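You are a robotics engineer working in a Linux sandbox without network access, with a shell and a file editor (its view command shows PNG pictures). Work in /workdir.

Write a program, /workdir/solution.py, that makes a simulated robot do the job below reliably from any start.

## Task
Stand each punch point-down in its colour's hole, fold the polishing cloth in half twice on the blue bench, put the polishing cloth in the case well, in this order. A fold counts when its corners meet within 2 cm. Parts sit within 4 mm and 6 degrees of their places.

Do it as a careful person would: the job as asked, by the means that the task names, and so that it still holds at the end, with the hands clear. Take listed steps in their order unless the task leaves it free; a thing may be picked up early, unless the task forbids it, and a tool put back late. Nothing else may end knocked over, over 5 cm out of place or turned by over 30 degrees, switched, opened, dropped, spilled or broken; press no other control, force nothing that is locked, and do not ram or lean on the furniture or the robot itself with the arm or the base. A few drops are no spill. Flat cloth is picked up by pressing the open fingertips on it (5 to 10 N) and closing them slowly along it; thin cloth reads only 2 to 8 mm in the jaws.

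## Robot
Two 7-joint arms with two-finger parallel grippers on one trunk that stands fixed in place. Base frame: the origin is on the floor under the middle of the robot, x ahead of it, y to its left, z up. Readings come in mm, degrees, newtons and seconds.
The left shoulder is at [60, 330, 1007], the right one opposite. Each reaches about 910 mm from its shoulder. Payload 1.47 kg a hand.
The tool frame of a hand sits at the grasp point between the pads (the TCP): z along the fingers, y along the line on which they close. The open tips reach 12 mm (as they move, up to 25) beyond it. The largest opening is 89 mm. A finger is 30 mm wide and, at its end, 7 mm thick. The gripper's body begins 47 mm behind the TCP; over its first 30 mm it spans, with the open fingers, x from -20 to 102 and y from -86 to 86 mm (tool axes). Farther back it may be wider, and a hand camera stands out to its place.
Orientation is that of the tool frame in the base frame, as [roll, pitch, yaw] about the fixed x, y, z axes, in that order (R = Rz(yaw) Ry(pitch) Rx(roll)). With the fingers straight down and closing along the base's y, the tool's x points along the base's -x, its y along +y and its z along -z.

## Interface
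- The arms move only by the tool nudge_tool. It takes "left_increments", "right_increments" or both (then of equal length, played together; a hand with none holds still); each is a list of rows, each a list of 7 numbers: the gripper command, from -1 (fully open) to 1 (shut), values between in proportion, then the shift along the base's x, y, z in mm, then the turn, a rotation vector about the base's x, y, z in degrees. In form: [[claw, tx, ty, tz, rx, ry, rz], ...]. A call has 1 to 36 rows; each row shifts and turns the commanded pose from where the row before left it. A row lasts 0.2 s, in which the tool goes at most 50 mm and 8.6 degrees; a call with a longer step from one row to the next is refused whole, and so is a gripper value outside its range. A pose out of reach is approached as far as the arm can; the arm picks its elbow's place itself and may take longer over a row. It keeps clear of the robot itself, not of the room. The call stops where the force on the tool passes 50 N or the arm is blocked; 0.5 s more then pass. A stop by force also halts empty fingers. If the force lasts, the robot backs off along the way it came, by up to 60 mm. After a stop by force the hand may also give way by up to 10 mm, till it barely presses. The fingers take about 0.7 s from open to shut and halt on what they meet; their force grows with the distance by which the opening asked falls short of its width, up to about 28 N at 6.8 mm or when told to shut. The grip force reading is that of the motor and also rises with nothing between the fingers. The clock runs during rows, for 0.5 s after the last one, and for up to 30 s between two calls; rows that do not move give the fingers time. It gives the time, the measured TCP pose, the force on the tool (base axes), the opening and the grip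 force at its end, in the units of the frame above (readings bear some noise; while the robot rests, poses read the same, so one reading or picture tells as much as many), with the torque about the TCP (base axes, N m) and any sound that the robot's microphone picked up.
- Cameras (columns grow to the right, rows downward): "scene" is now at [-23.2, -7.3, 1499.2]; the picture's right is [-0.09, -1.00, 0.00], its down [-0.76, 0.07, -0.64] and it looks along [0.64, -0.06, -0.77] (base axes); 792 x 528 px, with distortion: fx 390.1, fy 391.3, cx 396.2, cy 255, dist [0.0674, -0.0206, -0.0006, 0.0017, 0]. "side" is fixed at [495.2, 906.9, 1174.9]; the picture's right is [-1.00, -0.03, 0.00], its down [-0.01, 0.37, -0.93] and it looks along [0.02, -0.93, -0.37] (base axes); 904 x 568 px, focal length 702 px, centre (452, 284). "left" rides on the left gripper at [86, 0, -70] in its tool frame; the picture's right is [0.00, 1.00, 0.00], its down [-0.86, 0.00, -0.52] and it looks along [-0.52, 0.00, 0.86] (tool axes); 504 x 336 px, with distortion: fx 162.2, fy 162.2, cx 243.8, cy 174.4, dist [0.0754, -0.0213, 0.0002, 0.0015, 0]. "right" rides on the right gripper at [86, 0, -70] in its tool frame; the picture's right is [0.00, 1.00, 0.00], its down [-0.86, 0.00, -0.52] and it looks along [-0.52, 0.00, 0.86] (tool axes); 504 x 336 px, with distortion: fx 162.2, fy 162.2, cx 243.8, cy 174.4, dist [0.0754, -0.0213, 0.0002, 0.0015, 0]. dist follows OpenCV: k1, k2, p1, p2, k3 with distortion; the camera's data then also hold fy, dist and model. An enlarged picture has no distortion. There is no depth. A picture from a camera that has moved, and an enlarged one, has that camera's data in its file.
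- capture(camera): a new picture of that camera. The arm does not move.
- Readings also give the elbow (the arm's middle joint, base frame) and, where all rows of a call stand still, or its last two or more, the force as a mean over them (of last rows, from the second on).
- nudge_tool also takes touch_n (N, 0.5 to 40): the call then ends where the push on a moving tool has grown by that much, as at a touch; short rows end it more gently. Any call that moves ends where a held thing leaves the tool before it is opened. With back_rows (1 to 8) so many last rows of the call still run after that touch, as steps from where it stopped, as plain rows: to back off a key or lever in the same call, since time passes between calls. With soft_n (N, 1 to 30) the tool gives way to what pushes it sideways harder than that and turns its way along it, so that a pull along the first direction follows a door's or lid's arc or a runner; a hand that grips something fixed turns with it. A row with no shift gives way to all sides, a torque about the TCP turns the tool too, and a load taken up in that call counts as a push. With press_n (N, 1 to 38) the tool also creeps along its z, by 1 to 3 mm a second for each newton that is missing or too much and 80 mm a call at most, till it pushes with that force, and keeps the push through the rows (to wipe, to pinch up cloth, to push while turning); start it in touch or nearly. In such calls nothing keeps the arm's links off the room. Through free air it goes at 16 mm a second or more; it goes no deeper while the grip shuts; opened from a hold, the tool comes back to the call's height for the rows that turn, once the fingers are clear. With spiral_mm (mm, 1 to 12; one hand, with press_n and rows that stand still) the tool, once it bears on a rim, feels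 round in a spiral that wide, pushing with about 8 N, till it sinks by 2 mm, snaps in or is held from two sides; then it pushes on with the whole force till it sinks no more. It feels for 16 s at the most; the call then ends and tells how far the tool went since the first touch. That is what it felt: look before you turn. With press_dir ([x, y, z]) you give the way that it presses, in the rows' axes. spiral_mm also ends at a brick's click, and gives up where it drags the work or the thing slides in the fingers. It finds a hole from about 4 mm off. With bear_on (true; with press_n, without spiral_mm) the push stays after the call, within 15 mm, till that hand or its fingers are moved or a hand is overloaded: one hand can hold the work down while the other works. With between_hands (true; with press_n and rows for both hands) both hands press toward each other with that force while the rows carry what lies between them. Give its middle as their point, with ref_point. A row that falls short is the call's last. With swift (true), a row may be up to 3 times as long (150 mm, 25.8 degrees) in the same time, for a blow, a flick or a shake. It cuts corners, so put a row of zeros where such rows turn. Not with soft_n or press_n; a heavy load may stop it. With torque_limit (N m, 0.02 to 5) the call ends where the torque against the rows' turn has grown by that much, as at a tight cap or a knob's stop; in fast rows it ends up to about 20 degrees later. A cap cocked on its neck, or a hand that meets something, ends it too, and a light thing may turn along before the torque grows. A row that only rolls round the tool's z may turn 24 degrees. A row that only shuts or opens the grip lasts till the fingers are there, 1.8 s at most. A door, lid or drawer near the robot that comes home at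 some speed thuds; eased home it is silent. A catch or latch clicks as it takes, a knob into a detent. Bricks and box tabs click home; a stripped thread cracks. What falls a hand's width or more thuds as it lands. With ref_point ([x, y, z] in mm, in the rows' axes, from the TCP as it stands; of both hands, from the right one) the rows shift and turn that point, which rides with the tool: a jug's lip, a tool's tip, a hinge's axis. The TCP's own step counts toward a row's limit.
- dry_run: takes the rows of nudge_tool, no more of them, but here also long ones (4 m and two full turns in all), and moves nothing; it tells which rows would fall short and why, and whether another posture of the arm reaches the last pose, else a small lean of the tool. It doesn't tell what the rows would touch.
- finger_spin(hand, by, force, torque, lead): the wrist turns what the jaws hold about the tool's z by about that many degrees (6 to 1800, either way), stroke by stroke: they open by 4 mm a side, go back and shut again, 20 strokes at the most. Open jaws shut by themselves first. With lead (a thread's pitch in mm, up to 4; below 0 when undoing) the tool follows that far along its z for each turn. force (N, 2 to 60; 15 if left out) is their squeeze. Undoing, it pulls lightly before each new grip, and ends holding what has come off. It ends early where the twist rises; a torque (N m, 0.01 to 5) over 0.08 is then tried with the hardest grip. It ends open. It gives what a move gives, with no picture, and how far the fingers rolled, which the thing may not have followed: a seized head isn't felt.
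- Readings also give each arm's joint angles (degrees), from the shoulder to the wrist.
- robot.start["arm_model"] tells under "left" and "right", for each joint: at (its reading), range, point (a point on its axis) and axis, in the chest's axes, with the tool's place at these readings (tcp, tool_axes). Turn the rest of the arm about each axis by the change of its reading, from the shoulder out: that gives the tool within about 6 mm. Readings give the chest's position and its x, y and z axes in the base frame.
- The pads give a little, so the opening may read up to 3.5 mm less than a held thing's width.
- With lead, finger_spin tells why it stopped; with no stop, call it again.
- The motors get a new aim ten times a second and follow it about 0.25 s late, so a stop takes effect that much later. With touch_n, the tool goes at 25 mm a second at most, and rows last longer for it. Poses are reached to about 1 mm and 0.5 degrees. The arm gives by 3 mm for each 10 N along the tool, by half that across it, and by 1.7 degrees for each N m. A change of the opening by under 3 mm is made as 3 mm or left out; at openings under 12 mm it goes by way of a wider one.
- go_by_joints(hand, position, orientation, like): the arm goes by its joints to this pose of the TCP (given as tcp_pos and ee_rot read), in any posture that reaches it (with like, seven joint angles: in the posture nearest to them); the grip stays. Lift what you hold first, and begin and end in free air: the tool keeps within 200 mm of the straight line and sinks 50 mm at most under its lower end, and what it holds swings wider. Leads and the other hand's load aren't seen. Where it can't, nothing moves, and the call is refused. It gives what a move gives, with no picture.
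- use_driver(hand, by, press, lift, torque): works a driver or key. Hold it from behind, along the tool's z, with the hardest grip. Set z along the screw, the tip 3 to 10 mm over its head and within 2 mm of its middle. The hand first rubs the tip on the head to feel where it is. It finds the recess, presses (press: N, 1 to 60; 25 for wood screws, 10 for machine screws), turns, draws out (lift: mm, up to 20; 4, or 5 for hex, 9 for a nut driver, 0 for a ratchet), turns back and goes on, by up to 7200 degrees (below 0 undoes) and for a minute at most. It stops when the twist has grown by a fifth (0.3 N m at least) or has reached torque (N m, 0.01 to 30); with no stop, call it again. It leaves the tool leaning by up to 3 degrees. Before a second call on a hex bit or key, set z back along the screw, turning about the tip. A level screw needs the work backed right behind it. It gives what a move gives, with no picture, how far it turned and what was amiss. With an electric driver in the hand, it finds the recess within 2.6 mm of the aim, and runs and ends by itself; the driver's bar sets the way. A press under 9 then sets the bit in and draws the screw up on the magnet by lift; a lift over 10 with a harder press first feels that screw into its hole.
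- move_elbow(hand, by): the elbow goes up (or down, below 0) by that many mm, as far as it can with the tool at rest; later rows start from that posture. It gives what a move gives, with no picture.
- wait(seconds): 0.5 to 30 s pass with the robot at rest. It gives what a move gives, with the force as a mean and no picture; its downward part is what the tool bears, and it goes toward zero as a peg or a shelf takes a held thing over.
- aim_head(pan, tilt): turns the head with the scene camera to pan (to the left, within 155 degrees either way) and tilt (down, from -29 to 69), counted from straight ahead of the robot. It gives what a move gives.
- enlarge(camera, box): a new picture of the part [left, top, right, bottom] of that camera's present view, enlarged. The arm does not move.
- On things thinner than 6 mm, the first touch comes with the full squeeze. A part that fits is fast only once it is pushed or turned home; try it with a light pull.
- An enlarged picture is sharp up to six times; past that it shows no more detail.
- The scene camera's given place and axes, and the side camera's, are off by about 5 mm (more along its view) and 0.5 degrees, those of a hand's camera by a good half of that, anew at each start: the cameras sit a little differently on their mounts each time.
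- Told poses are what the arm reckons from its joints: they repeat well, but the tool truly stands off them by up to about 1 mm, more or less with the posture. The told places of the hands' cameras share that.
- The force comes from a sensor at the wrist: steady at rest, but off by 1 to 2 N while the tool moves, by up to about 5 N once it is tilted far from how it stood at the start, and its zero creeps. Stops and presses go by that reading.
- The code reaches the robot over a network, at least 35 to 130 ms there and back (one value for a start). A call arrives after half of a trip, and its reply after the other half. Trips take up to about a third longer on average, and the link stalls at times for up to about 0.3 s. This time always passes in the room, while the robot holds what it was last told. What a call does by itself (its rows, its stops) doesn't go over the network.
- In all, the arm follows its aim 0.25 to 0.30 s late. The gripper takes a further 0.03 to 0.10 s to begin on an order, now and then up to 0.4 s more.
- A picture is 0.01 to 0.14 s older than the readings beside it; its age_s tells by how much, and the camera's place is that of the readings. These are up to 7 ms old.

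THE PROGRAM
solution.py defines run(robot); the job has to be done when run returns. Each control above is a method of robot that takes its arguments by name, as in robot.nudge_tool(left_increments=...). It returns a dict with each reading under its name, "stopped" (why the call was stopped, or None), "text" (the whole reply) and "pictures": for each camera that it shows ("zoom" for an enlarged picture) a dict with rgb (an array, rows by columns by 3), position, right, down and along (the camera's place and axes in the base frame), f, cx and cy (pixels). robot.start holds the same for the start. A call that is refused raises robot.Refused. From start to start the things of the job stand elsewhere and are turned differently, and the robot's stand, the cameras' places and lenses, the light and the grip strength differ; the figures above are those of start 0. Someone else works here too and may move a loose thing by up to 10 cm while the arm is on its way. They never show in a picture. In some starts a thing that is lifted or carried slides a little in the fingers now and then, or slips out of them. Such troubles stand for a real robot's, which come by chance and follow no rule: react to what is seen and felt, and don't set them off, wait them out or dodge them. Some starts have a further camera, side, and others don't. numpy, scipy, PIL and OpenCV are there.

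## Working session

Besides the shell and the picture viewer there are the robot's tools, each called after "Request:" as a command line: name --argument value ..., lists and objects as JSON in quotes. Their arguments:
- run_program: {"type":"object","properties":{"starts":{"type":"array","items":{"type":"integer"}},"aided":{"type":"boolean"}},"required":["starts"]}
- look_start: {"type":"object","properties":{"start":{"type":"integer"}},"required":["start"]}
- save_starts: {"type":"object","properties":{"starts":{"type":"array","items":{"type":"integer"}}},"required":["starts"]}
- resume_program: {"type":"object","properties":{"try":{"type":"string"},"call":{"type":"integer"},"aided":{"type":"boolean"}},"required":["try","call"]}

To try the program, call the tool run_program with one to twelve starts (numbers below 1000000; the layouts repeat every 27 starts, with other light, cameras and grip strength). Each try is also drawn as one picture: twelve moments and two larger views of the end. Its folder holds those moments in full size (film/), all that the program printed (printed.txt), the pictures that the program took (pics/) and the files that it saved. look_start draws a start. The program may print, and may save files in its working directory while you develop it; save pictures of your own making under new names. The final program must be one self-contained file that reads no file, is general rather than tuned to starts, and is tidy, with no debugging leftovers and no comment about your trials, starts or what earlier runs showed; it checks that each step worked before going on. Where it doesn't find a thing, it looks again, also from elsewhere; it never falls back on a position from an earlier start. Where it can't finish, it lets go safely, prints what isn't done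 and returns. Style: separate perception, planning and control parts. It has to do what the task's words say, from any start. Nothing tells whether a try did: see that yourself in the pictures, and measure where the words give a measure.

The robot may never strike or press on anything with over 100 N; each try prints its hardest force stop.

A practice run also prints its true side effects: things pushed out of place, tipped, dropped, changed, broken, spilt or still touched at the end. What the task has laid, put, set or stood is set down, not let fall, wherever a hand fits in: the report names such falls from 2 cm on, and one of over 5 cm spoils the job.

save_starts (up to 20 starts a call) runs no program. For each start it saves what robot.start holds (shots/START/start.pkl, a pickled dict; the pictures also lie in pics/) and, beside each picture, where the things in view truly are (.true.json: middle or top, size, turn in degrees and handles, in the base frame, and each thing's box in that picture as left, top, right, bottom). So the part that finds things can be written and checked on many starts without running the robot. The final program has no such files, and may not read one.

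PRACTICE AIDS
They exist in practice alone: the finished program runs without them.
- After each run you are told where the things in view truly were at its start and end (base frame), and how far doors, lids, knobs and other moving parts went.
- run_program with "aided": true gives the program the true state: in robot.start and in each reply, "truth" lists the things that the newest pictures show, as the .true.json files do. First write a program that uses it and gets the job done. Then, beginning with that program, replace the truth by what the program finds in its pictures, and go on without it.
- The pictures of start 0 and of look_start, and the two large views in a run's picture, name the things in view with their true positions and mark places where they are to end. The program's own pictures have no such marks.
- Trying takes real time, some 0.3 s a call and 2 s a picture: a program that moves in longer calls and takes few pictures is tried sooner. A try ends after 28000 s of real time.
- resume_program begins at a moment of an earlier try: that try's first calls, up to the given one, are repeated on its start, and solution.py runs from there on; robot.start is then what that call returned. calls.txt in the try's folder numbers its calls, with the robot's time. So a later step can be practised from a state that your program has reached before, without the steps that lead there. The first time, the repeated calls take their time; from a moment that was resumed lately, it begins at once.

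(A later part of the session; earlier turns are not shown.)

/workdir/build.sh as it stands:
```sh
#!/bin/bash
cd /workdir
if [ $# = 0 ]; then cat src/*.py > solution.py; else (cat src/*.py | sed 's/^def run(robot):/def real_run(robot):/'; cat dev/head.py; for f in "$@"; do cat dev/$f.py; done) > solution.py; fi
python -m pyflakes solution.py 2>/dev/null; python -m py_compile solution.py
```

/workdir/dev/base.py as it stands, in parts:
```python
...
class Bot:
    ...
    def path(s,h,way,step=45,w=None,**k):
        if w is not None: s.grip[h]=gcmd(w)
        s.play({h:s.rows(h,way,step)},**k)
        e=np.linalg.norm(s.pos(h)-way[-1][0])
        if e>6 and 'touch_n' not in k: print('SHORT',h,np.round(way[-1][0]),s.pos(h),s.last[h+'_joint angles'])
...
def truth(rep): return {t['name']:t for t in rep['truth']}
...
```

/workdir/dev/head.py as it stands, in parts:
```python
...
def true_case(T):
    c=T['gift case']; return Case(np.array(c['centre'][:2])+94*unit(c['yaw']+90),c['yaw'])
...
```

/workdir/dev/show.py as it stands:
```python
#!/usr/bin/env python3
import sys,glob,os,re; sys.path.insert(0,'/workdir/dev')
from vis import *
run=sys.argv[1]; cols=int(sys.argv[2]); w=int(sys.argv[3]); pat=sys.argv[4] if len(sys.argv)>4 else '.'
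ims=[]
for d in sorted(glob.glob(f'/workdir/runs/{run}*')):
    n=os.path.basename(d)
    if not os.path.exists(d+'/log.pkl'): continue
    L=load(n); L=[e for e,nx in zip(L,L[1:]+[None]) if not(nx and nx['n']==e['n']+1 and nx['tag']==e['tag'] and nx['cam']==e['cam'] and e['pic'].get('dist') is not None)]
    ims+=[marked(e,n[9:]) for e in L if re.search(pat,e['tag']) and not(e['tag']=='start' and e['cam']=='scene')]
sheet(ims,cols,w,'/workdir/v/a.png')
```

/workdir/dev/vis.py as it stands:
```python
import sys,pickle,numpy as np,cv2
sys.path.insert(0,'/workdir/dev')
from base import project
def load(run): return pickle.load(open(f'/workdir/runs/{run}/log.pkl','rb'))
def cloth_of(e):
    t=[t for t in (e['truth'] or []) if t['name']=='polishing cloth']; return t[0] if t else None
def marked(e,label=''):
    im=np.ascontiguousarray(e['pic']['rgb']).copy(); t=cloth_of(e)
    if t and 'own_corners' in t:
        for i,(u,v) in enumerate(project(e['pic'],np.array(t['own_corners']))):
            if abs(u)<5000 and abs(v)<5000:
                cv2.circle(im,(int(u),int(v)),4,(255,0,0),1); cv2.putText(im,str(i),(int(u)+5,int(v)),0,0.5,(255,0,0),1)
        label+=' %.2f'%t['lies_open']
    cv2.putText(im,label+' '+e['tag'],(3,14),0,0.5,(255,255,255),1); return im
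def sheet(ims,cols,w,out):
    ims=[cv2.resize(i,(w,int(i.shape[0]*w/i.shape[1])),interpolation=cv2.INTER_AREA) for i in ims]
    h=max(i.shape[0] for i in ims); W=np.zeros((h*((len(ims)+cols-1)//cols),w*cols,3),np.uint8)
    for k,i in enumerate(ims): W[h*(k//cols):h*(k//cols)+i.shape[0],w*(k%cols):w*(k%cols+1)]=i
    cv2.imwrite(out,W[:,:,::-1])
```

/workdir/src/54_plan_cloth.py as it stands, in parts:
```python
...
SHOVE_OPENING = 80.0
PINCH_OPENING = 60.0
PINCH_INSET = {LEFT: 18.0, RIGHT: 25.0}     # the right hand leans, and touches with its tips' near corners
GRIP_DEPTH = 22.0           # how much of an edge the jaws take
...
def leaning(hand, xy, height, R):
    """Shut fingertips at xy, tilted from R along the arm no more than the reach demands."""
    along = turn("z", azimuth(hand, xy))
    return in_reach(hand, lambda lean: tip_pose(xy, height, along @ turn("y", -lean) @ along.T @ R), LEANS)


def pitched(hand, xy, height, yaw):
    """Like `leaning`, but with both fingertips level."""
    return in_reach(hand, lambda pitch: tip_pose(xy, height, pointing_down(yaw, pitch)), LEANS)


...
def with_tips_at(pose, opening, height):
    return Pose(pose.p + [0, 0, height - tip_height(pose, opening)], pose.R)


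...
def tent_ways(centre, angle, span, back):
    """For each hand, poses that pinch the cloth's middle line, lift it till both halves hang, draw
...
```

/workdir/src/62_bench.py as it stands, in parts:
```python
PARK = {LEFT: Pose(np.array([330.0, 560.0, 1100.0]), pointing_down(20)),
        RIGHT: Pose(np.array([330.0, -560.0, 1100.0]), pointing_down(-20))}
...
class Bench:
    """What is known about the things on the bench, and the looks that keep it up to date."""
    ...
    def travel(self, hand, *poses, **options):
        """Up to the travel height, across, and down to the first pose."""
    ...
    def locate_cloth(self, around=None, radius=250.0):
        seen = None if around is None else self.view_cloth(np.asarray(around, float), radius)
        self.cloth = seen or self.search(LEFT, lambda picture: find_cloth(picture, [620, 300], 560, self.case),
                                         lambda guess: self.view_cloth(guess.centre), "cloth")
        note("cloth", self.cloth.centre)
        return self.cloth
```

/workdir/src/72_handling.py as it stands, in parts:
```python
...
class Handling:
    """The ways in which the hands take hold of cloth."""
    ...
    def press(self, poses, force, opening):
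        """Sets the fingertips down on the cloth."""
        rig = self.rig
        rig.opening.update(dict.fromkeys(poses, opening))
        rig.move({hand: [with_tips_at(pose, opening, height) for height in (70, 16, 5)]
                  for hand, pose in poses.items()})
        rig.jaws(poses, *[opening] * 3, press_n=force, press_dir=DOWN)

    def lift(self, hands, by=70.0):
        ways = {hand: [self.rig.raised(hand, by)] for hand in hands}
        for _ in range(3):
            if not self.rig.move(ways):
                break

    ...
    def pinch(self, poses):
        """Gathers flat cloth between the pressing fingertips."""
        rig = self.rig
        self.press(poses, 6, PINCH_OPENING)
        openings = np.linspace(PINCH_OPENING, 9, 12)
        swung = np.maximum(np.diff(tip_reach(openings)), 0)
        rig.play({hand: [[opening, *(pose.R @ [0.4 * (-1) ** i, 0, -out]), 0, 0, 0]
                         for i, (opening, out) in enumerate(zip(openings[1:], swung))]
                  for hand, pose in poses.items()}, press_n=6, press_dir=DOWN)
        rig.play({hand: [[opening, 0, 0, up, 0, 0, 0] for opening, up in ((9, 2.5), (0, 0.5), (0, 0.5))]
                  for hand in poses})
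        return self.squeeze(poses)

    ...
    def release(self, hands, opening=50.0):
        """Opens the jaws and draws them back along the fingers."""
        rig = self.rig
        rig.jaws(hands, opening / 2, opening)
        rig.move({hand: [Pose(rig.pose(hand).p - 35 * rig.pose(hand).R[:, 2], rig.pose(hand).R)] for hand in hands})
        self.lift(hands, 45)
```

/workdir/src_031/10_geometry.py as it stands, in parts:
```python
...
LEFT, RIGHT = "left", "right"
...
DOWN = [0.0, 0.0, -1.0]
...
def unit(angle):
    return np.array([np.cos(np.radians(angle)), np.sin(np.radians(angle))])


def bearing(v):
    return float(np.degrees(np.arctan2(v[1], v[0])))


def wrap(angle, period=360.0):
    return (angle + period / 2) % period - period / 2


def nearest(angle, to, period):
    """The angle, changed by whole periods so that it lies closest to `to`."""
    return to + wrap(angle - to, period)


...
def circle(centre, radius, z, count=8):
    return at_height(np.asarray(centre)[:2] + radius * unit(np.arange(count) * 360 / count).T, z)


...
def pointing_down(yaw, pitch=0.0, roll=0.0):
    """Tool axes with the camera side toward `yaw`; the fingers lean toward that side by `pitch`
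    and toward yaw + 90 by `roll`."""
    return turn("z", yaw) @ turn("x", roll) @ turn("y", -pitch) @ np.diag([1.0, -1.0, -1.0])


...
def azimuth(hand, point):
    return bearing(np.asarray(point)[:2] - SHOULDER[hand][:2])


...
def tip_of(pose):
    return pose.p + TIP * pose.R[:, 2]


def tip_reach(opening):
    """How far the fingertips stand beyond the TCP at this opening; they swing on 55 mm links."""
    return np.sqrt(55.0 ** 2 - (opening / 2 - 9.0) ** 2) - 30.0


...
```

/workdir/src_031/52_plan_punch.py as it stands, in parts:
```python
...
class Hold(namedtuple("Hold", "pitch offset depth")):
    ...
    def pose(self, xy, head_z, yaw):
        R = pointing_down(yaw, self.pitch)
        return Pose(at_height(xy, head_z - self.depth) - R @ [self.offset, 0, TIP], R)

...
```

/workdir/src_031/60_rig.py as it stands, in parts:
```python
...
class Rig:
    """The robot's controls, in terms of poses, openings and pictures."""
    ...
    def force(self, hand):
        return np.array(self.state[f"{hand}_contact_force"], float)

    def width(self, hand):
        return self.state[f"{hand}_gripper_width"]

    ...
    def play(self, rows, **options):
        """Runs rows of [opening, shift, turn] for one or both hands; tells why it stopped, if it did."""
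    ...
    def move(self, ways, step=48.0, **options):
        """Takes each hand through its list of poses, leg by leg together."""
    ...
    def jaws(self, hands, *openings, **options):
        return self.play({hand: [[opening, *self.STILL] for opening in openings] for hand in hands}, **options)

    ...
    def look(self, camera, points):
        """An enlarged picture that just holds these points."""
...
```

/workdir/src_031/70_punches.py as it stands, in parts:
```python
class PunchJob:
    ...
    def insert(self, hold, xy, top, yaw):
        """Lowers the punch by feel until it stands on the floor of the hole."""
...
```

View /workdir/v/a.png

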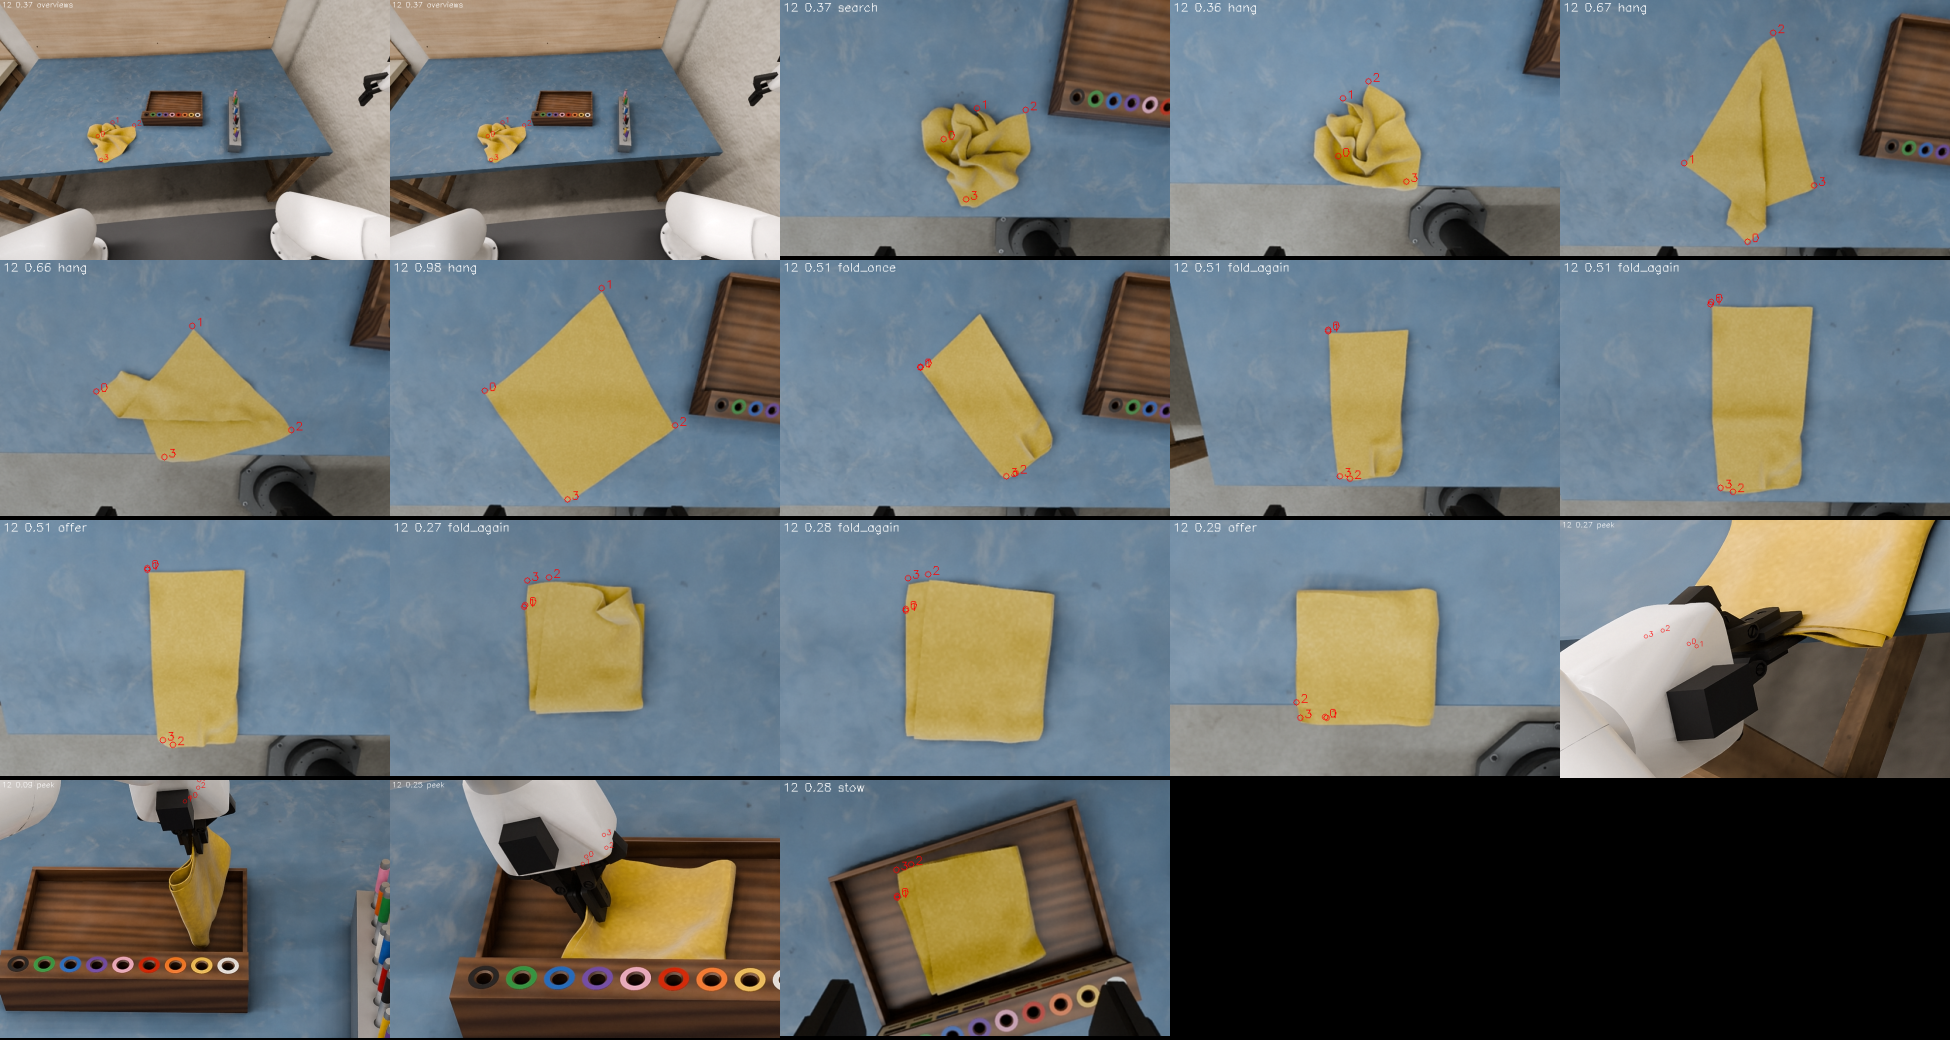

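```bash
cd /workdir; cat > dev/r2.py <<'E'
def sides(S,tag,angle,K0=None):
    K=np.array(S.truth['polishing cloth']['own_corners'],float)
    if K0 is not None: print(tag,'moved along',((K-K0)[:,:2]@unit(angle)).round().tolist(),'z',(K[:,2]-740).round().tolist())
    return K
def trial(S):
    rig=Rig(S); b=Bench(rig); H=Handling(rig); rig.look('scene',circle([600,300],400,740)); b.case=true_case(S.truth)
    K0=sides(S,'',0); centre=K0[:,:2].mean(0); angle=nearest(bearing(K0[0,:2]+K0[1,:2]-K0[2,:2]-K0[3,:2]),-55,90)
    print('corners',((K0[:,:2]-centre)@np.array([unit(angle),unit(angle+90)]).T).round().tolist(),centre,angle)
    ways=tent_ways(centre,angle,288,40)
    for hand,way in ways.items(): b.travel(hand,with_tips_at(way[0],PINCH_OPENING,70),opening=PINCH_OPENING)
    poses={h:w[0] for h,w in ways.items()}
    def pics(tag):
        S.tag=tag
        for h in poses: rig.look(h,circle(tip_of(rig.pose(h)),55,745))
        rig.look('scene',circle(centre,210,740)); sides(S,tag,angle,K0)
        for h in poses: print('   ',h,(rig.force(h)@rig.pose(h).R).round(1),(np.array(S.last[h+'_moment'])@rig.pose(h).R).round(2),rig.width(h),'tip',((tip_of(rig.pose(h))[:2]-centre)@np.array([unit(angle),unit(angle+90)]).T).round(1),'lvl %.1f'%np.degrees(rig.pose(h).R[2,1]))
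    H.press(poses,6,PINCH_OPENING); pics('press')
    openings=np.linspace(PINCH_OPENING,9,12); swung=np.maximum(np.diff(tip_reach(openings)),0)
    rows={hand:[[o,*(pose.R@[0.4*(-1)**i,0,-out]),0,0,0] for i,(o,out) in enumerate(zip(openings[1:],swung))] for hand,pose in poses.items()}
    for k in (0,4,8):
        rig.play({h:r[k:k+4] for h,r in rows.items()},press_n=6,press_dir=DOWN); pics('c%d'%k)
    rig.play({hand:[[o,0,0,up,0,0,0] for o,up in((9,2.5),(0,.5),(0,.5))] for hand in poses}); pics('shut')
    rig.move({h:w[1:3] for h,w in ways.items()},step=25); S.tag='up'; rig.look('scene',circle(centre,200,820)); sides(S,'up',angle,K0)
E
./build.sh ch r2
```

```text
(no output)
```

Request:
resume_program --try "040_start12" --call 45 --aided true

```text
start 12: the program ran to its end; ended at 117 s after 29 calls; force stops 0; side effects: ps cloth is still touched; picture: runs/041_start12/film.png
truly, at the start (base frame, mm): gift case middle [699.0, 48.0, 771.0], turned 85.0 degrees; white grip punch middle [587.0, -244.0, 802.0], turned -100.0 degrees; yellow grip punch middle [465.0, -223.0, 804.0], turned -100.0 degrees; orange grip punch middle [648.0, -255.0, 806.0], turned -100.0 degrees; red grip punch middle [526.0, -234.0, 808.0], turned -100.0 degrees; pink grip punch middle [679.0, -261.0, 810.0], turned -100.0 degrees; purple grip punch middle [434.0, -217.0, 812.0], turned -100.0 degrees; blue grip punch middle [556.0, -239.0, 814.0], turned -100.0 degrees; green grip punch middle [618.0, -250.0, 816.0], turned -100.0 degrees; black grip punch middle [495.0, -228.0, 818.0], turned -100.0 degrees; polishing cloth middle [531.0, 357.0, 756.0], its own corners [[546.0, 413.0, 743.0], [599.0, 345.0, 773.0], [601.0, 250.0, 741.0], [418.0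, 369.0, 741.0]], 37% lying open; blue bench top [805.0, 150.0, 740.0], turned -90.0 degrees; case well top [718.0, 46.0, 746.0], turned 85.0 degrees
truly, at the end (base frame, mm): gift case middle [699.0, 48.0, 771.0], turned 85.0 degrees; white grip punch middle [587.0, -244.0, 802.0], turned -100.0 degrees; yellow grip punch middle [465.0, -223.0, 804.0], turned -100.0 degrees; orange grip punch middle [648.0, -255.0, 806.0], turned -100.0 degrees; red grip punch middle [526.0, -234.0, 808.0], turned -100.0 degrees; pink grip punch middle [679.0, -261.0, 810.0], turned -100.0 degrees; purple grip punch middle [434.0, -217.0, 812.0], turned -100.0 degrees; blue grip punch middle [556.0, -239.0, 814.0], turned -100.0 degrees; green grip punch middle [618.0, -250.0, 816.0], turned -100.0 degrees; black grip punch middle [495.0, -228.0, 818.0], turned -100.0 degrees; polishing cloth middle [597.0, 427.0, 830.0], its own corners [[715.0, 515.0, 763.0], [714.0, 513.0, 761.0], [465.0, 355.0, 782.0], [472.0, 354.0, 770.0]], 14% lying open; blue bench top [805.0, 150.0, 740.0], turned -90.0 degrees; case well top [718.0, 46.0, 746.0], turned 85.0 degrees
corners [[-144.0, 137.0], [144.0, 153.0], [144.0, -137.0], [-144.0, -153.0]] [602.25 428.  ] -56.30993247402023
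press moved along [1.0, 0.0, 0.0, 0.0] z [1.0, 1.0, 1.0, 1.0]
    left [-1.6 -0.1 -6.2] [ 0.15 -0.04 -0.01] 60.3 tip [  0.9 127.2] lvl -0.0
    right [ 3.2  0.7 -4.9] [ 0.03 -0.03 -0.01] 60.3 tip [  -0.3 -117.8] lvl -0.1
c0 moved along [9.0, -7.0, -10.0, 7.0] z [1.0, 1.0, 1.0, 1.0]
    left [ 0.9 -0.  -5.2] [0.09 0.01 0.01] 39.3 tip [  0.3 127.9] lvl 0.2
    right [ 4.1  0.6 -4.1] [0.11 0.09 0.04] 40.5 tip [ 1.000e-01 -1.184e+02] lvl -0.0
c4 moved along [19.0, -16.0, -22.0, 17.0] z [1.0, 1.0, 1.0, 1.0]
    left [ 0.9 -0.2 -5.1] [0.05 0.05 0.01] 21.3 tip [  0.4 128. ] lvl 0.0
    right [ 4.9  0.8 -4.2] [ 0.17 -0.01  0.01] 20.7 tip [  -0.3 -119.9] lvl 0.0
c8 moved along [20.0, -16.0, -38.0, 24.0] z [1.0, 1.0, 1.0, 1.0]
    left [ 0.1 -0.4 -5.7] [0.08 0.01 0.  ] 6.3 tip [1.000e-01 1.278e+02] lvl 0.2
    right [ 4.6  0.1 -3.9] [0.03 0.02 0.01] 8.1 tip [  -0.2 -119.8] lvl 0.1
shut moved along [19.0, -15.0, -42.0, 26.0] z [1.0, 1.0, 1.0, 1.0]
    left [ 0.8  0.6 -2.7] [ 0.05  0.02 -0.  ] 2.4 tip [  0.4 127. ] lvl -0.1
    right [ 2.4  0.7 -1.8] [ 0.06  0.01 -0.  ] 2.1 tip [   0.2 -120.3] lvl -0.2
up moved along [137.0, -149.0, -159.0, 133.0] z [23.0, 21.0, 42.0, 30.0]
sim 116.9 real 78 calls 29
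```

```bash
cd /workdir; python dev/show.py 041_start12 6 330 '.'
```

```text
(no output)
```

View /workdir/v/a.png

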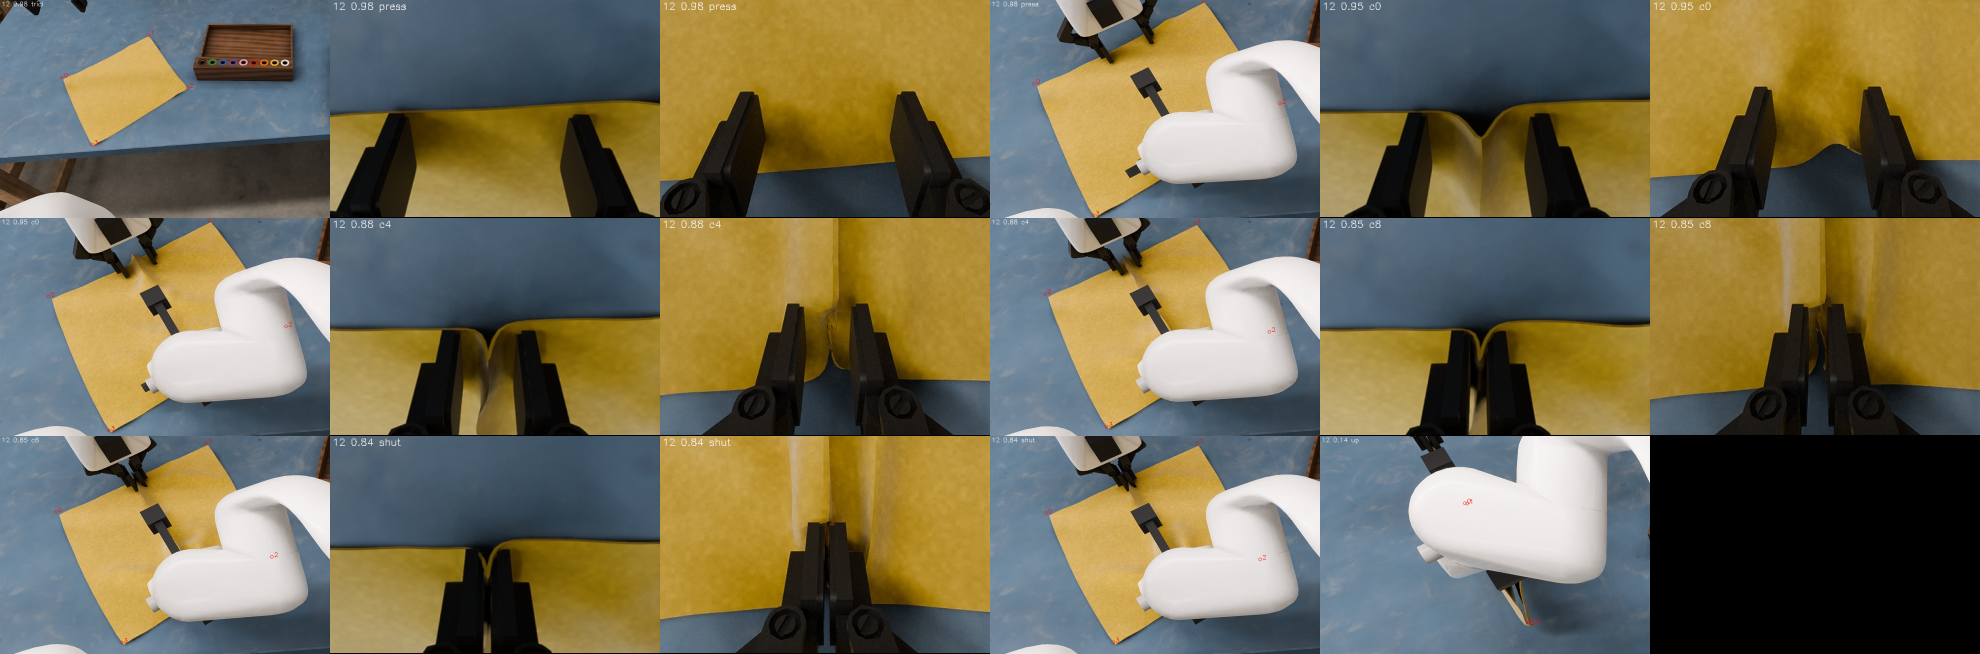

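```bash
cd /workdir; python - <<'E'
b=open('src/72_handling.py').read()
b=b.replace("openings = np.linspace(PINCH_OPENING, 9, 12)","openings = np.linspace(PINCH_OPENING, RIDGE_WIDTH, 10)").replace("((9, 2.5), (0, 0.5), (0, 0.5))","((RIDGE_WIDTH, 2.5), (0, 0.5), (0, 0.5))")
open('src/72_handling.py','w').write(b)
b=open('src/54_plan_cloth.py').read()
b=b.replace("PINCH_OPENING = 60.0\n","PINCH_OPENING = 50.0\nRIDGE_WIDTH = 13.0          # closing further under pressure would tuck a second pleat in\n")
open('src/54_plan_cloth.py','w').write(b)
E
cat > dev/r3.py <<'E'
def sides(S,tag,angle,K0=None):
    K=np.array(S.truth['polishing cloth']['own_corners'],float)
    if K0 is not None: print(tag,'moved',((K-K0)[:,:2]@unit(angle)).round().tolist(),'z',(K[:,2]-740).round().tolist())
    return K
def trial(S):
    rig=Rig(S); b=Bench(rig); H=Handling(rig); rig.look('scene',circle([600,300],400,740)); b.case=true_case(S.truth)
    K0=sides(S,'',0); centre=K0[:,:2].mean(0); angle=nearest(bearing(K0[0,:2]+K0[1,:2]-K0[2,:2]-K0[3,:2]),-55,90)
    ways=tent_ways(centre+OFFSET*unit(angle),angle,288,40)
    for hand,way in ways.items(): b.travel(hand,with_tips_at(way[0],PINCH_OPENING,70),opening=PINCH_OPENING)
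    H.pinch({h:w[0] for h,w in ways.items()}); S.tag='shut'
    for h in ways: rig.look(h,circle(tip_of(rig.pose(h)),55,745))
    rig.look('scene',circle(centre,210,740)); sides(S,'shut',angle,K0)
    rig.move({h:w[1:] for h,w in ways.items()},step=25); H.release(ways); b.travel(RIGHT,PARK[RIGHT]); S.tag='end'
    b.locate_cloth(centre); print(S.truth['polishing cloth']['own_corners'])
OFFSET=0
E
./build.sh ch r3
```

```text
(no output)
```

Request:
resume_program --try "040_start12" --call 45 --aided true

```text
start 12: the program ran to its end; ended at 139 s after 22 calls; force stops 0; side effects: none; picture: runs/042_start12/film.png
truly, at the start (base frame, mm): gift case middle [699.0, 48.0, 771.0], turned 85.0 degrees; white grip punch middle [587.0, -244.0, 802.0], turned -100.0 degrees; yellow grip punch middle [465.0, -223.0, 804.0], turned -100.0 degrees; orange grip punch middle [648.0, -255.0, 806.0], turned -100.0 degrees; red grip punch middle [526.0, -234.0, 808.0], turned -100.0 degrees; pink grip punch middle [679.0, -261.0, 810.0], turned -100.0 degrees; purple grip punch middle [434.0, -217.0, 812.0], turned -100.0 degrees; blue grip punch middle [556.0, -239.0, 814.0], turned -100.0 degrees; green grip punch middle [618.0, -250.0, 816.0], turned -100.0 degrees; black grip punch middle [495.0, -228.0, 818.0], turned -100.0 degrees; polishing cloth middle [531.0, 357.0, 756.0], its own corners [[546.0, 413.0, 743.0], [599.0, 345.0, 773.0], [601.0, 250.0, 741.0], [418.0, 369.0, 741.0]], 37% lying open; blue bench top [805.0, 150.0, 740.0], turned -90.0 degrees; case well top [718.0, 46.0, 746.0], turned 85.0 degrees
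truly, at the end (base frame, mm): gift case middle [699.0, 48.0, 771.0], turned 85.0 degrees; white grip punch middle [587.0, -244.0, 802.0], turned -100.0 degrees; yellow grip punch middle [465.0, -223.0, 804.0], turned -100.0 degrees; orange grip punch middle [648.0, -255.0, 806.0], turned -100.0 degrees; red grip punch middle [526.0, -234.0, 808.0], turned -100.0 degrees; pink grip punch middle [679.0, -261.0, 810.0], turned -100.0 degrees; purple grip punch middle [434.0, -217.0, 812.0], turned -100.0 degrees; blue grip punch middle [556.0, -239.0, 814.0], turned -100.0 degrees; green grip punch middle [618.0, -250.0, 816.0], turned -100.0 degrees; black grip punch middle [495.0, -228.0, 818.0], turned -100.0 degrees; polishing cloth middle [621.0, 395.0, 743.0], its own corners [[710.0, 526.0, 742.0], [716.0, 528.0, 741.0], [465.0, 381.0, 741.0], [457.0, 385.0, 741.0]], 52% lying open; blue bench top [805.0, 150.0, 740.0], turned -90.0 degrees; case well top [718.0, 46.0, 746.0], turned 85.0 degrees
#10 120  hold (2.7, 15.2) (2.4, 23.4)
shut moved [18.0, -18.0, -19.0, 16.0] z [1.0, 1.0, 1.0, 1.0]
#22 139 cloth [615.9, 393.5] | open 0.52 top 17 d [6, 9, 285, 290, 291, 296]  
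[[710.0, 526.0, 742.0], [716.0, 528.0, 741.0], [465.0, 381.0, 741.0], [457.0, 385.0, 741.0]]
sim 138.8 real 121 calls 22
```

Request:
resume_program --try "040_start8" --call 33 --aided true

```text
start 8: the program ran to its end; ended at 101 s after 22 calls; force stops 0; side effects: none; picture: runs/043_start8/film.png
truly, at the start (base frame, mm): gift case middle [686.0, -80.0, 771.0], turned 92.0 degrees; white grip punch middle [738.0, -380.0, 802.0], turned -80.0 degrees; yellow grip punch middle [615.0, -401.0, 804.0], turned -80.0 degrees; orange grip punch middle [799.0, -369.0, 806.0], turned -80.0 degrees; red grip punch middle [677.0, -390.0, 808.0], turned -80.0 degrees; pink grip punch middle [829.0, -364.0, 810.0], turned -80.0 degrees; purple grip punch middle [585.0, -406.0, 812.0], turned -80.0 degrees; blue grip punch middle [707.0, -385.0, 814.0], turned -80.0 degrees; green grip punch middle [768.0, -374.0, 816.0], turned -80.0 degrees; black grip punch middle [646.0, -395.0, 818.0], turned -80.0 degrees; polishing cloth middle [677.0, 242.0, 758.0], its own corners [[698.0, 310.0, 741.0], [770.0, 245.0, 741.0], [744.0, 148.0, 744.0], [597.0, 285.0, 741.0]], 35% lying open; blue bench top [855.0, 50.0, 740.0], turned -90.0 degrees; case well top [705.0, -79.0, 746.0], turned 92.0 degrees; tempering block middle [707.0, -385.0, 771.0], turned 10.0 degrees
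truly, at the end (base frame, mm): gift case middle [686.0, -80.0, 771.0], turned 92.0 degrees; white grip punch middle [738.0, -380.0, 802.0], turned -80.0 degrees; yellow grip punch middle [615.0, -401.0, 804.0], turned -80.0 degrees; orange grip punch middle [799.0, -369.0, 806.0], turned -80.0 degrees; red grip punch middle [677.0, -390.0, 808.0], turned -80.0 degrees; pink grip punch middle [829.0, -364.0, 810.0], turned -80.0 degrees; purple grip punch middle [585.0, -406.0, 812.0], turned -80.0 degrees; blue grip punch middle [707.0, -385.0, 814.0], turned -80.0 degrees; green grip punch middle [768.0, -374.0, 816.0], turned -80.0 degrees; black grip punch middle [646.0, -395.0, 818.0], turned -80.0 degrees; polishing cloth middle [679.0, 255.0, 743.0], its own corners [[759.0, 390.0, 750.0], [767.0, 364.0, 741.0], [526.0, 234.0, 741.0], [515.0, 228.0, 743.0]], 52% lying open; blue bench top [855.0, 50.0, 740.0], turned -90.0 degrees; case well top [705.0, -79.0, 746.0], turned 92.0 degrees
#10 86  hold (2.3, 19.0) (2.3, 24.7)
shut moved [25.0, -17.0, -15.0, 14.0] z [6.0, 14.0, 1.0, 1.0]
#22 101 cloth [683.3, 253.8] | open 0.52 top 16 d [13, 29, 274, 281, 286, 293]  
[[759.0, 390.0, 750.0], [767.0, 364.0, 741.0], [526.0, 234.0, 741.0], [515.0, 228.0, 743.0]]
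sim 100.7 real 134 calls 22
```

Request:
resume_program --try "040_start0" --call 45 --aided true

```text
start 0: the program ran to its end; ended at 128 s after 20 calls; force stops 0; side effects: none; picture: runs/044_start0/film.png
truly, at the start (base frame, mm): gift case middle [584.0, 55.0, 771.0], turned -21.0 degrees; white grip punch middle [702.0, -238.0, 802.0], turned -95.0 degrees; yellow grip punch middle [579.0, -226.0, 804.0], turned -95.0 degrees; orange grip punch middle [764.0, -243.0, 806.0], turned -95.0 degrees; red grip punch middle [641.0, -232.0, 808.0], turned -95.0 degrees; pink grip punch middle [795.0, -246.0, 810.0], turned -95.0 degrees; purple grip punch middle [548.0, -223.0, 812.0], turned -95.0 degrees; blue grip punch middle [672.0, -235.0, 814.0], turned -95.0 degrees; green grip punch middle [734.0, -241.0, 816.0], turned -95.0 degrees; black grip punch middle [610.0, -229.0, 818.0], turned -95.0 degrees; polishing cloth middle [578.0, 357.0, 756.0], its own corners [[617.0, 404.0, 741.0], [651.0, 302.0, 760.0], [620.0, 237.0, 741.0], [488.0, 411.0, 741.0]], 36% lying open; blue bench top [755.0, 150.0, 740.0], turned -90.0 degrees; case well top [577.0, 37.0, 746.0], turned -21.0 degrees
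truly, at the end (base frame, mm): gift case middle [584.0, 55.0, 771.0], turned -21.0 degrees; white grip punch middle [702.0, -238.0, 802.0], turned -95.0 degrees; yellow grip punch middle [579.0, -226.0, 804.0], turned -95.0 degrees; orange grip punch middle [764.0, -243.0, 806.0], turned -95.0 degrees; red grip punch middle [641.0, -232.0, 808.0], turned -95.0 degrees; pink grip punch middle [795.0, -246.0, 810.0], turned -95.0 degrees; purple grip punch middle [548.0, -223.0, 812.0], turned -95.0 degrees; blue grip punch middle [672.0, -235.0, 814.0], turned -95.0 degrees; green grip punch middle [734.0, -241.0, 816.0], turned -95.0 degrees; black grip punch middle [610.0, -229.0, 818.0], turned -95.0 degrees; polishing cloth middle [572.0, 421.0, 743.0], its own corners [[658.0, 556.0, 748.0], [665.0, 555.0, 741.0], [416.0, 402.0, 741.0], [409.0, 406.0, 742.0]], 51% lying open; blue bench top [755.0, 150.0, 740.0], turned -90.0 degrees; case well top [577.0, 37.0, 746.0], turned -21.0 degrees
#8 108  hold (2.4, 28.1) (2.4, 27.8)
shut moved [18.0, -17.0, -17.0, 19.0] z [3.0, 2.0, 1.0, 1.0]
#20 128 cloth [575.0, 421.7] | open 0.51 top 19 d [8, 10, 287, 291, 292, 296]  
[[658.0, 556.0, 748.0], [665.0, 555.0, 741.0], [416.0, 402.0, 741.0], [409.0, 406.0, 742.0]]
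sim 127.6 real 122 calls 20
```

```bash
cd /workdir; python - <<'E'
import sys; sys.path.insert(0,'dev')
from vis import *
ims=[]
for r in ('043_start8','042_start12','044_start0'):
    L=load(r); ims+=[marked(e,r[9:]) for e in L if e['pic'].get('dist') is None and e['tag'] in('shut','end')]
L=load('040_start8'); ims+=[marked(e,'40/8 %d'%e['n']) for e in L if e['n'] in (33,48,74,88)]
sheet(ims,4,480,'v/a.png')
E
```

```text
(no output)
```

View /workdir/v/a.png

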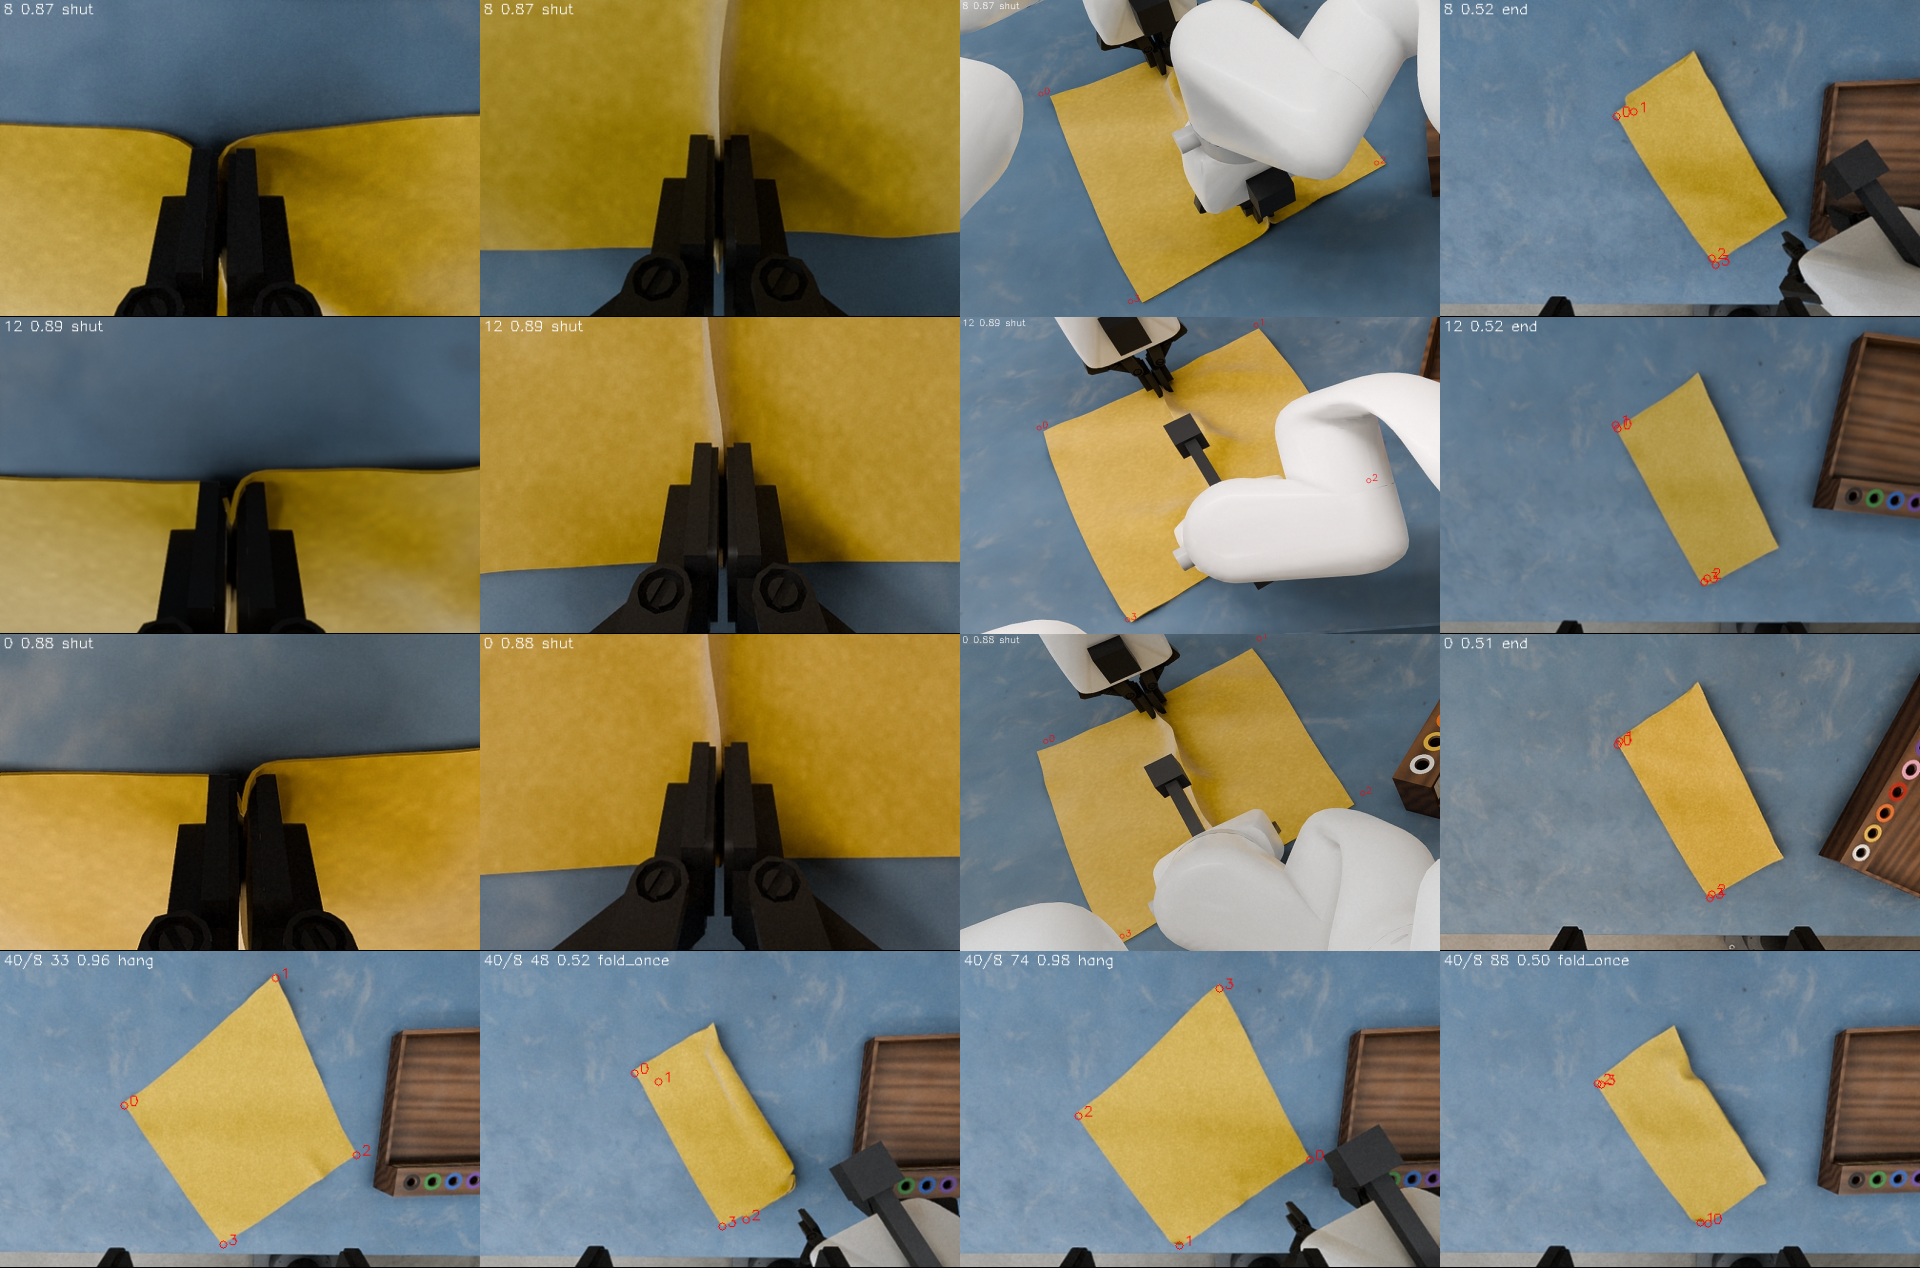

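```bash
cd /workdir; python - <<'E'
import pickle,glob
for d in ['040_start8','040_start0','040_start12']+[x[5:] for x in glob.glob('runs/030*')]:
    L=pickle.load(open(f'runs/{d}/log.pkl','rb')); out=[]
    for e in L:
        t=[x for x in (e['truth'] or []) if x['name']=='polishing cloth']
        if t and e['cam']=='left' and e['pic'].get('dist') is None and (t[0]['lies_open']>0.955 or (d=='040_start8' and e['n']<34)): out.append('%d:'%e['n']+','.join('%d'%(k[2]-740) for k in t[0]['own_corners']))
    print(d,' '.join(out))
E
cat > dev/r4.py <<'E'
def trial(S):
    rig=Rig(S); b=Bench(rig); H=Handling(rig); rig.look('scene',circle([600,300],400,740)); b.case=true_case(S.truth)
    def st(tag):
        S.tag=tag; K=np.array(S.truth['polishing cloth']['own_corners'],float); rig.look('scene',circle(K[1],150,740)); K=np.array(S.truth['polishing cloth']['own_corners'],float)
        print(tag,S.last['time_s'],' '.join('%d,%d,%d'%(k[0],k[1],k[2]-740) for k in K),S.truth['polishing cloth']['lies_open']); return K[:,:2]
    K=st('start'); c=K.mean(0)
    for i,f,hold in ((1,8,0),(1,25,10),(0,8,0),(0,25,10)):
        out=bearing(K[i]-c); tip=c+208*unit(out)
        pose=pitched(LEFT,tip-(8+44)*unit(out),0,nearest(out+90,azimuth(LEFT,tip),180)) if abs(wrap(out-azimuth(LEFT,tip),180))>45 else leaning(LEFT,tip-52*unit(out),0,pointing_down(out-90))
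        b.travel(LEFT,with_tips_at(pose,30,70),opening=30); H.press({LEFT:pose},f,30)
        rig.jaws([LEFT],40,50,60,70,80,*[80]*hold,press_n=f,press_dir=DOWN); st('pressed'); H.lift([LEFT],60); st('after %d %d'%(i,f))
    rig.robot.wait(seconds=10); st('later')
E
./build.sh ch r4
```

```text
040_start8 6:1,1,4,1 8:1,1,4,1 10:1,1,4,1 12:1,1,4,1 15:1,1,4,1 19:1,1,4,1 26:1,25,1,1 33:8,15,1,1 74:7,15,1,1
040_start0 45:4,2,1,1 71:3,2,1,1 97:7,2,1,1 123:6,1,1,1
040_start12 45:1,1,1,1
030_start20 45:6,1,1,1 71:8,1,1,1 97:6,1,1,1 123:5,1,3,1 149:6,1,1,1 175:5,1,1,1 201:3,1,4,1
030_start10 51:1,1,1,1 77:7,1,1,1 103:5,1,1,1 130:6,1,5,1 157:8,2,6,1 183:2,2,9,1 189:1,2,11,1 195:1,-4,7,1
030_start11 45:1,1,1,1 51:1,1,1,1 77:1,1,1,1 83:2,1,1,1 109:1,1,1,6 116:1,1,1,6
```

Request:
resume_program --try "040_start8" --call 33 --aided true

```text
start 8: the program ran to its end; ended at 158 s after 35 calls; force stops 0; side effects: none; picture: runs/045_start8/film.png
truly, at the start (base frame, mm): gift case middle [686.0, -80.0, 771.0], turned 92.0 degrees; white grip punch middle [738.0, -380.0, 802.0], turned -80.0 degrees; yellow grip punch middle [615.0, -401.0, 804.0], turned -80.0 degrees; orange grip punch middle [799.0, -369.0, 806.0], turned -80.0 degrees; red grip punch middle [677.0, -390.0, 808.0], turned -80.0 degrees; pink grip punch middle [829.0, -364.0, 810.0], turned -80.0 degrees; purple grip punch middle [585.0, -406.0, 812.0], turned -80.0 degrees; blue grip punch middle [707.0, -385.0, 814.0], turned -80.0 degrees; green grip punch middle [768.0, -374.0, 816.0], turned -80.0 degrees; black grip punch middle [646.0, -395.0, 818.0], turned -80.0 degrees; polishing cloth middle [677.0, 242.0, 758.0], its own corners [[698.0, 310.0, 741.0], [770.0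, 245.0, 741.0], [744.0, 148.0, 744.0], [597.0, 285.0, 741.0]], 35% lying open; blue bench top [855.0, 50.0, 740.0], turned -90.0 degrees; case well top [705.0, -79.0, 746.0], turned 92.0 degrees; tempering block middle [707.0, -385.0, 771.0], turned 10.0 degrees
truly, at the end (base frame, mm): gift case middle [686.0, -80.0, 771.0], turned 92.0 degrees; white grip punch middle [738.0, -380.0, 802.0], turned -80.0 degrees; yellow grip punch middle [615.0, -401.0, 804.0], turned -80.0 degrees; orange grip punch middle [799.0, -369.0, 806.0], turned -80.0 degrees; red grip punch middle [677.0, -390.0, 808.0], turned -80.0 degrees; pink grip punch middle [829.0, -364.0, 810.0], turned -80.0 degrees; purple grip punch middle [585.0, -406.0, 812.0], turned -80.0 degrees; blue grip punch middle [707.0, -385.0, 814.0], turned -80.0 degrees; green grip punch middle [768.0, -374.0, 816.0], turned -80.0 degrees; black grip punch middle [646.0, -395.0, 818.0], turned -80.0 degrees; polishing cloth middle [671.0, 299.0, 741.0], its own corners [[700.0, 489.0, 742.0], [873.0, 258.0, 741.0], [631.0, 102.0, 741.0], [467.0, 346.0, 741.0]], 97% lying open; blue bench top [855.0, 50.0, 740.0], turned -90.0 degrees; case well top [705.0, -79.0, 746.0], turned 92.0 degrees
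start 62.0 698,483,8 864,252,15 622,101,1 452,330,1 0.96
pressed 82.5 698,483,8 859,246,1 622,101,1 450,331,1 0.96
after 1 8 83.8 698,483,8 861,246,2 622,101,1 450,331,1 0.96
pressed 98.8 705,482,8 861,252,1 629,98,1 462,327,1 0.95
after 1 25 101.1 706,482,8 870,252,1 630,98,1 461,327,1 0.97
pressed 111.0 708,487,0 870,252,1 630,97,1 461,327,1 0.96
after 0 8 112.1 707,486,3 870,252,1 630,97,1 461,327,1 0.97
pressed 144.7 701,473,0 872,256,1 631,102,1 468,346,1 0.96
after 0 25 146.9 700,489,2 873,258,1 631,102,1 467,346,1 0.97
later 157.6 700,489,2 873,258,1 631,102,1 467,346,1 0.97
sim 157.6 real 309 calls 35
```

```bash
cd /workdir; python dev/show.py 045_start8 4 400 'start|press|after'
```

```text
(no output)
```

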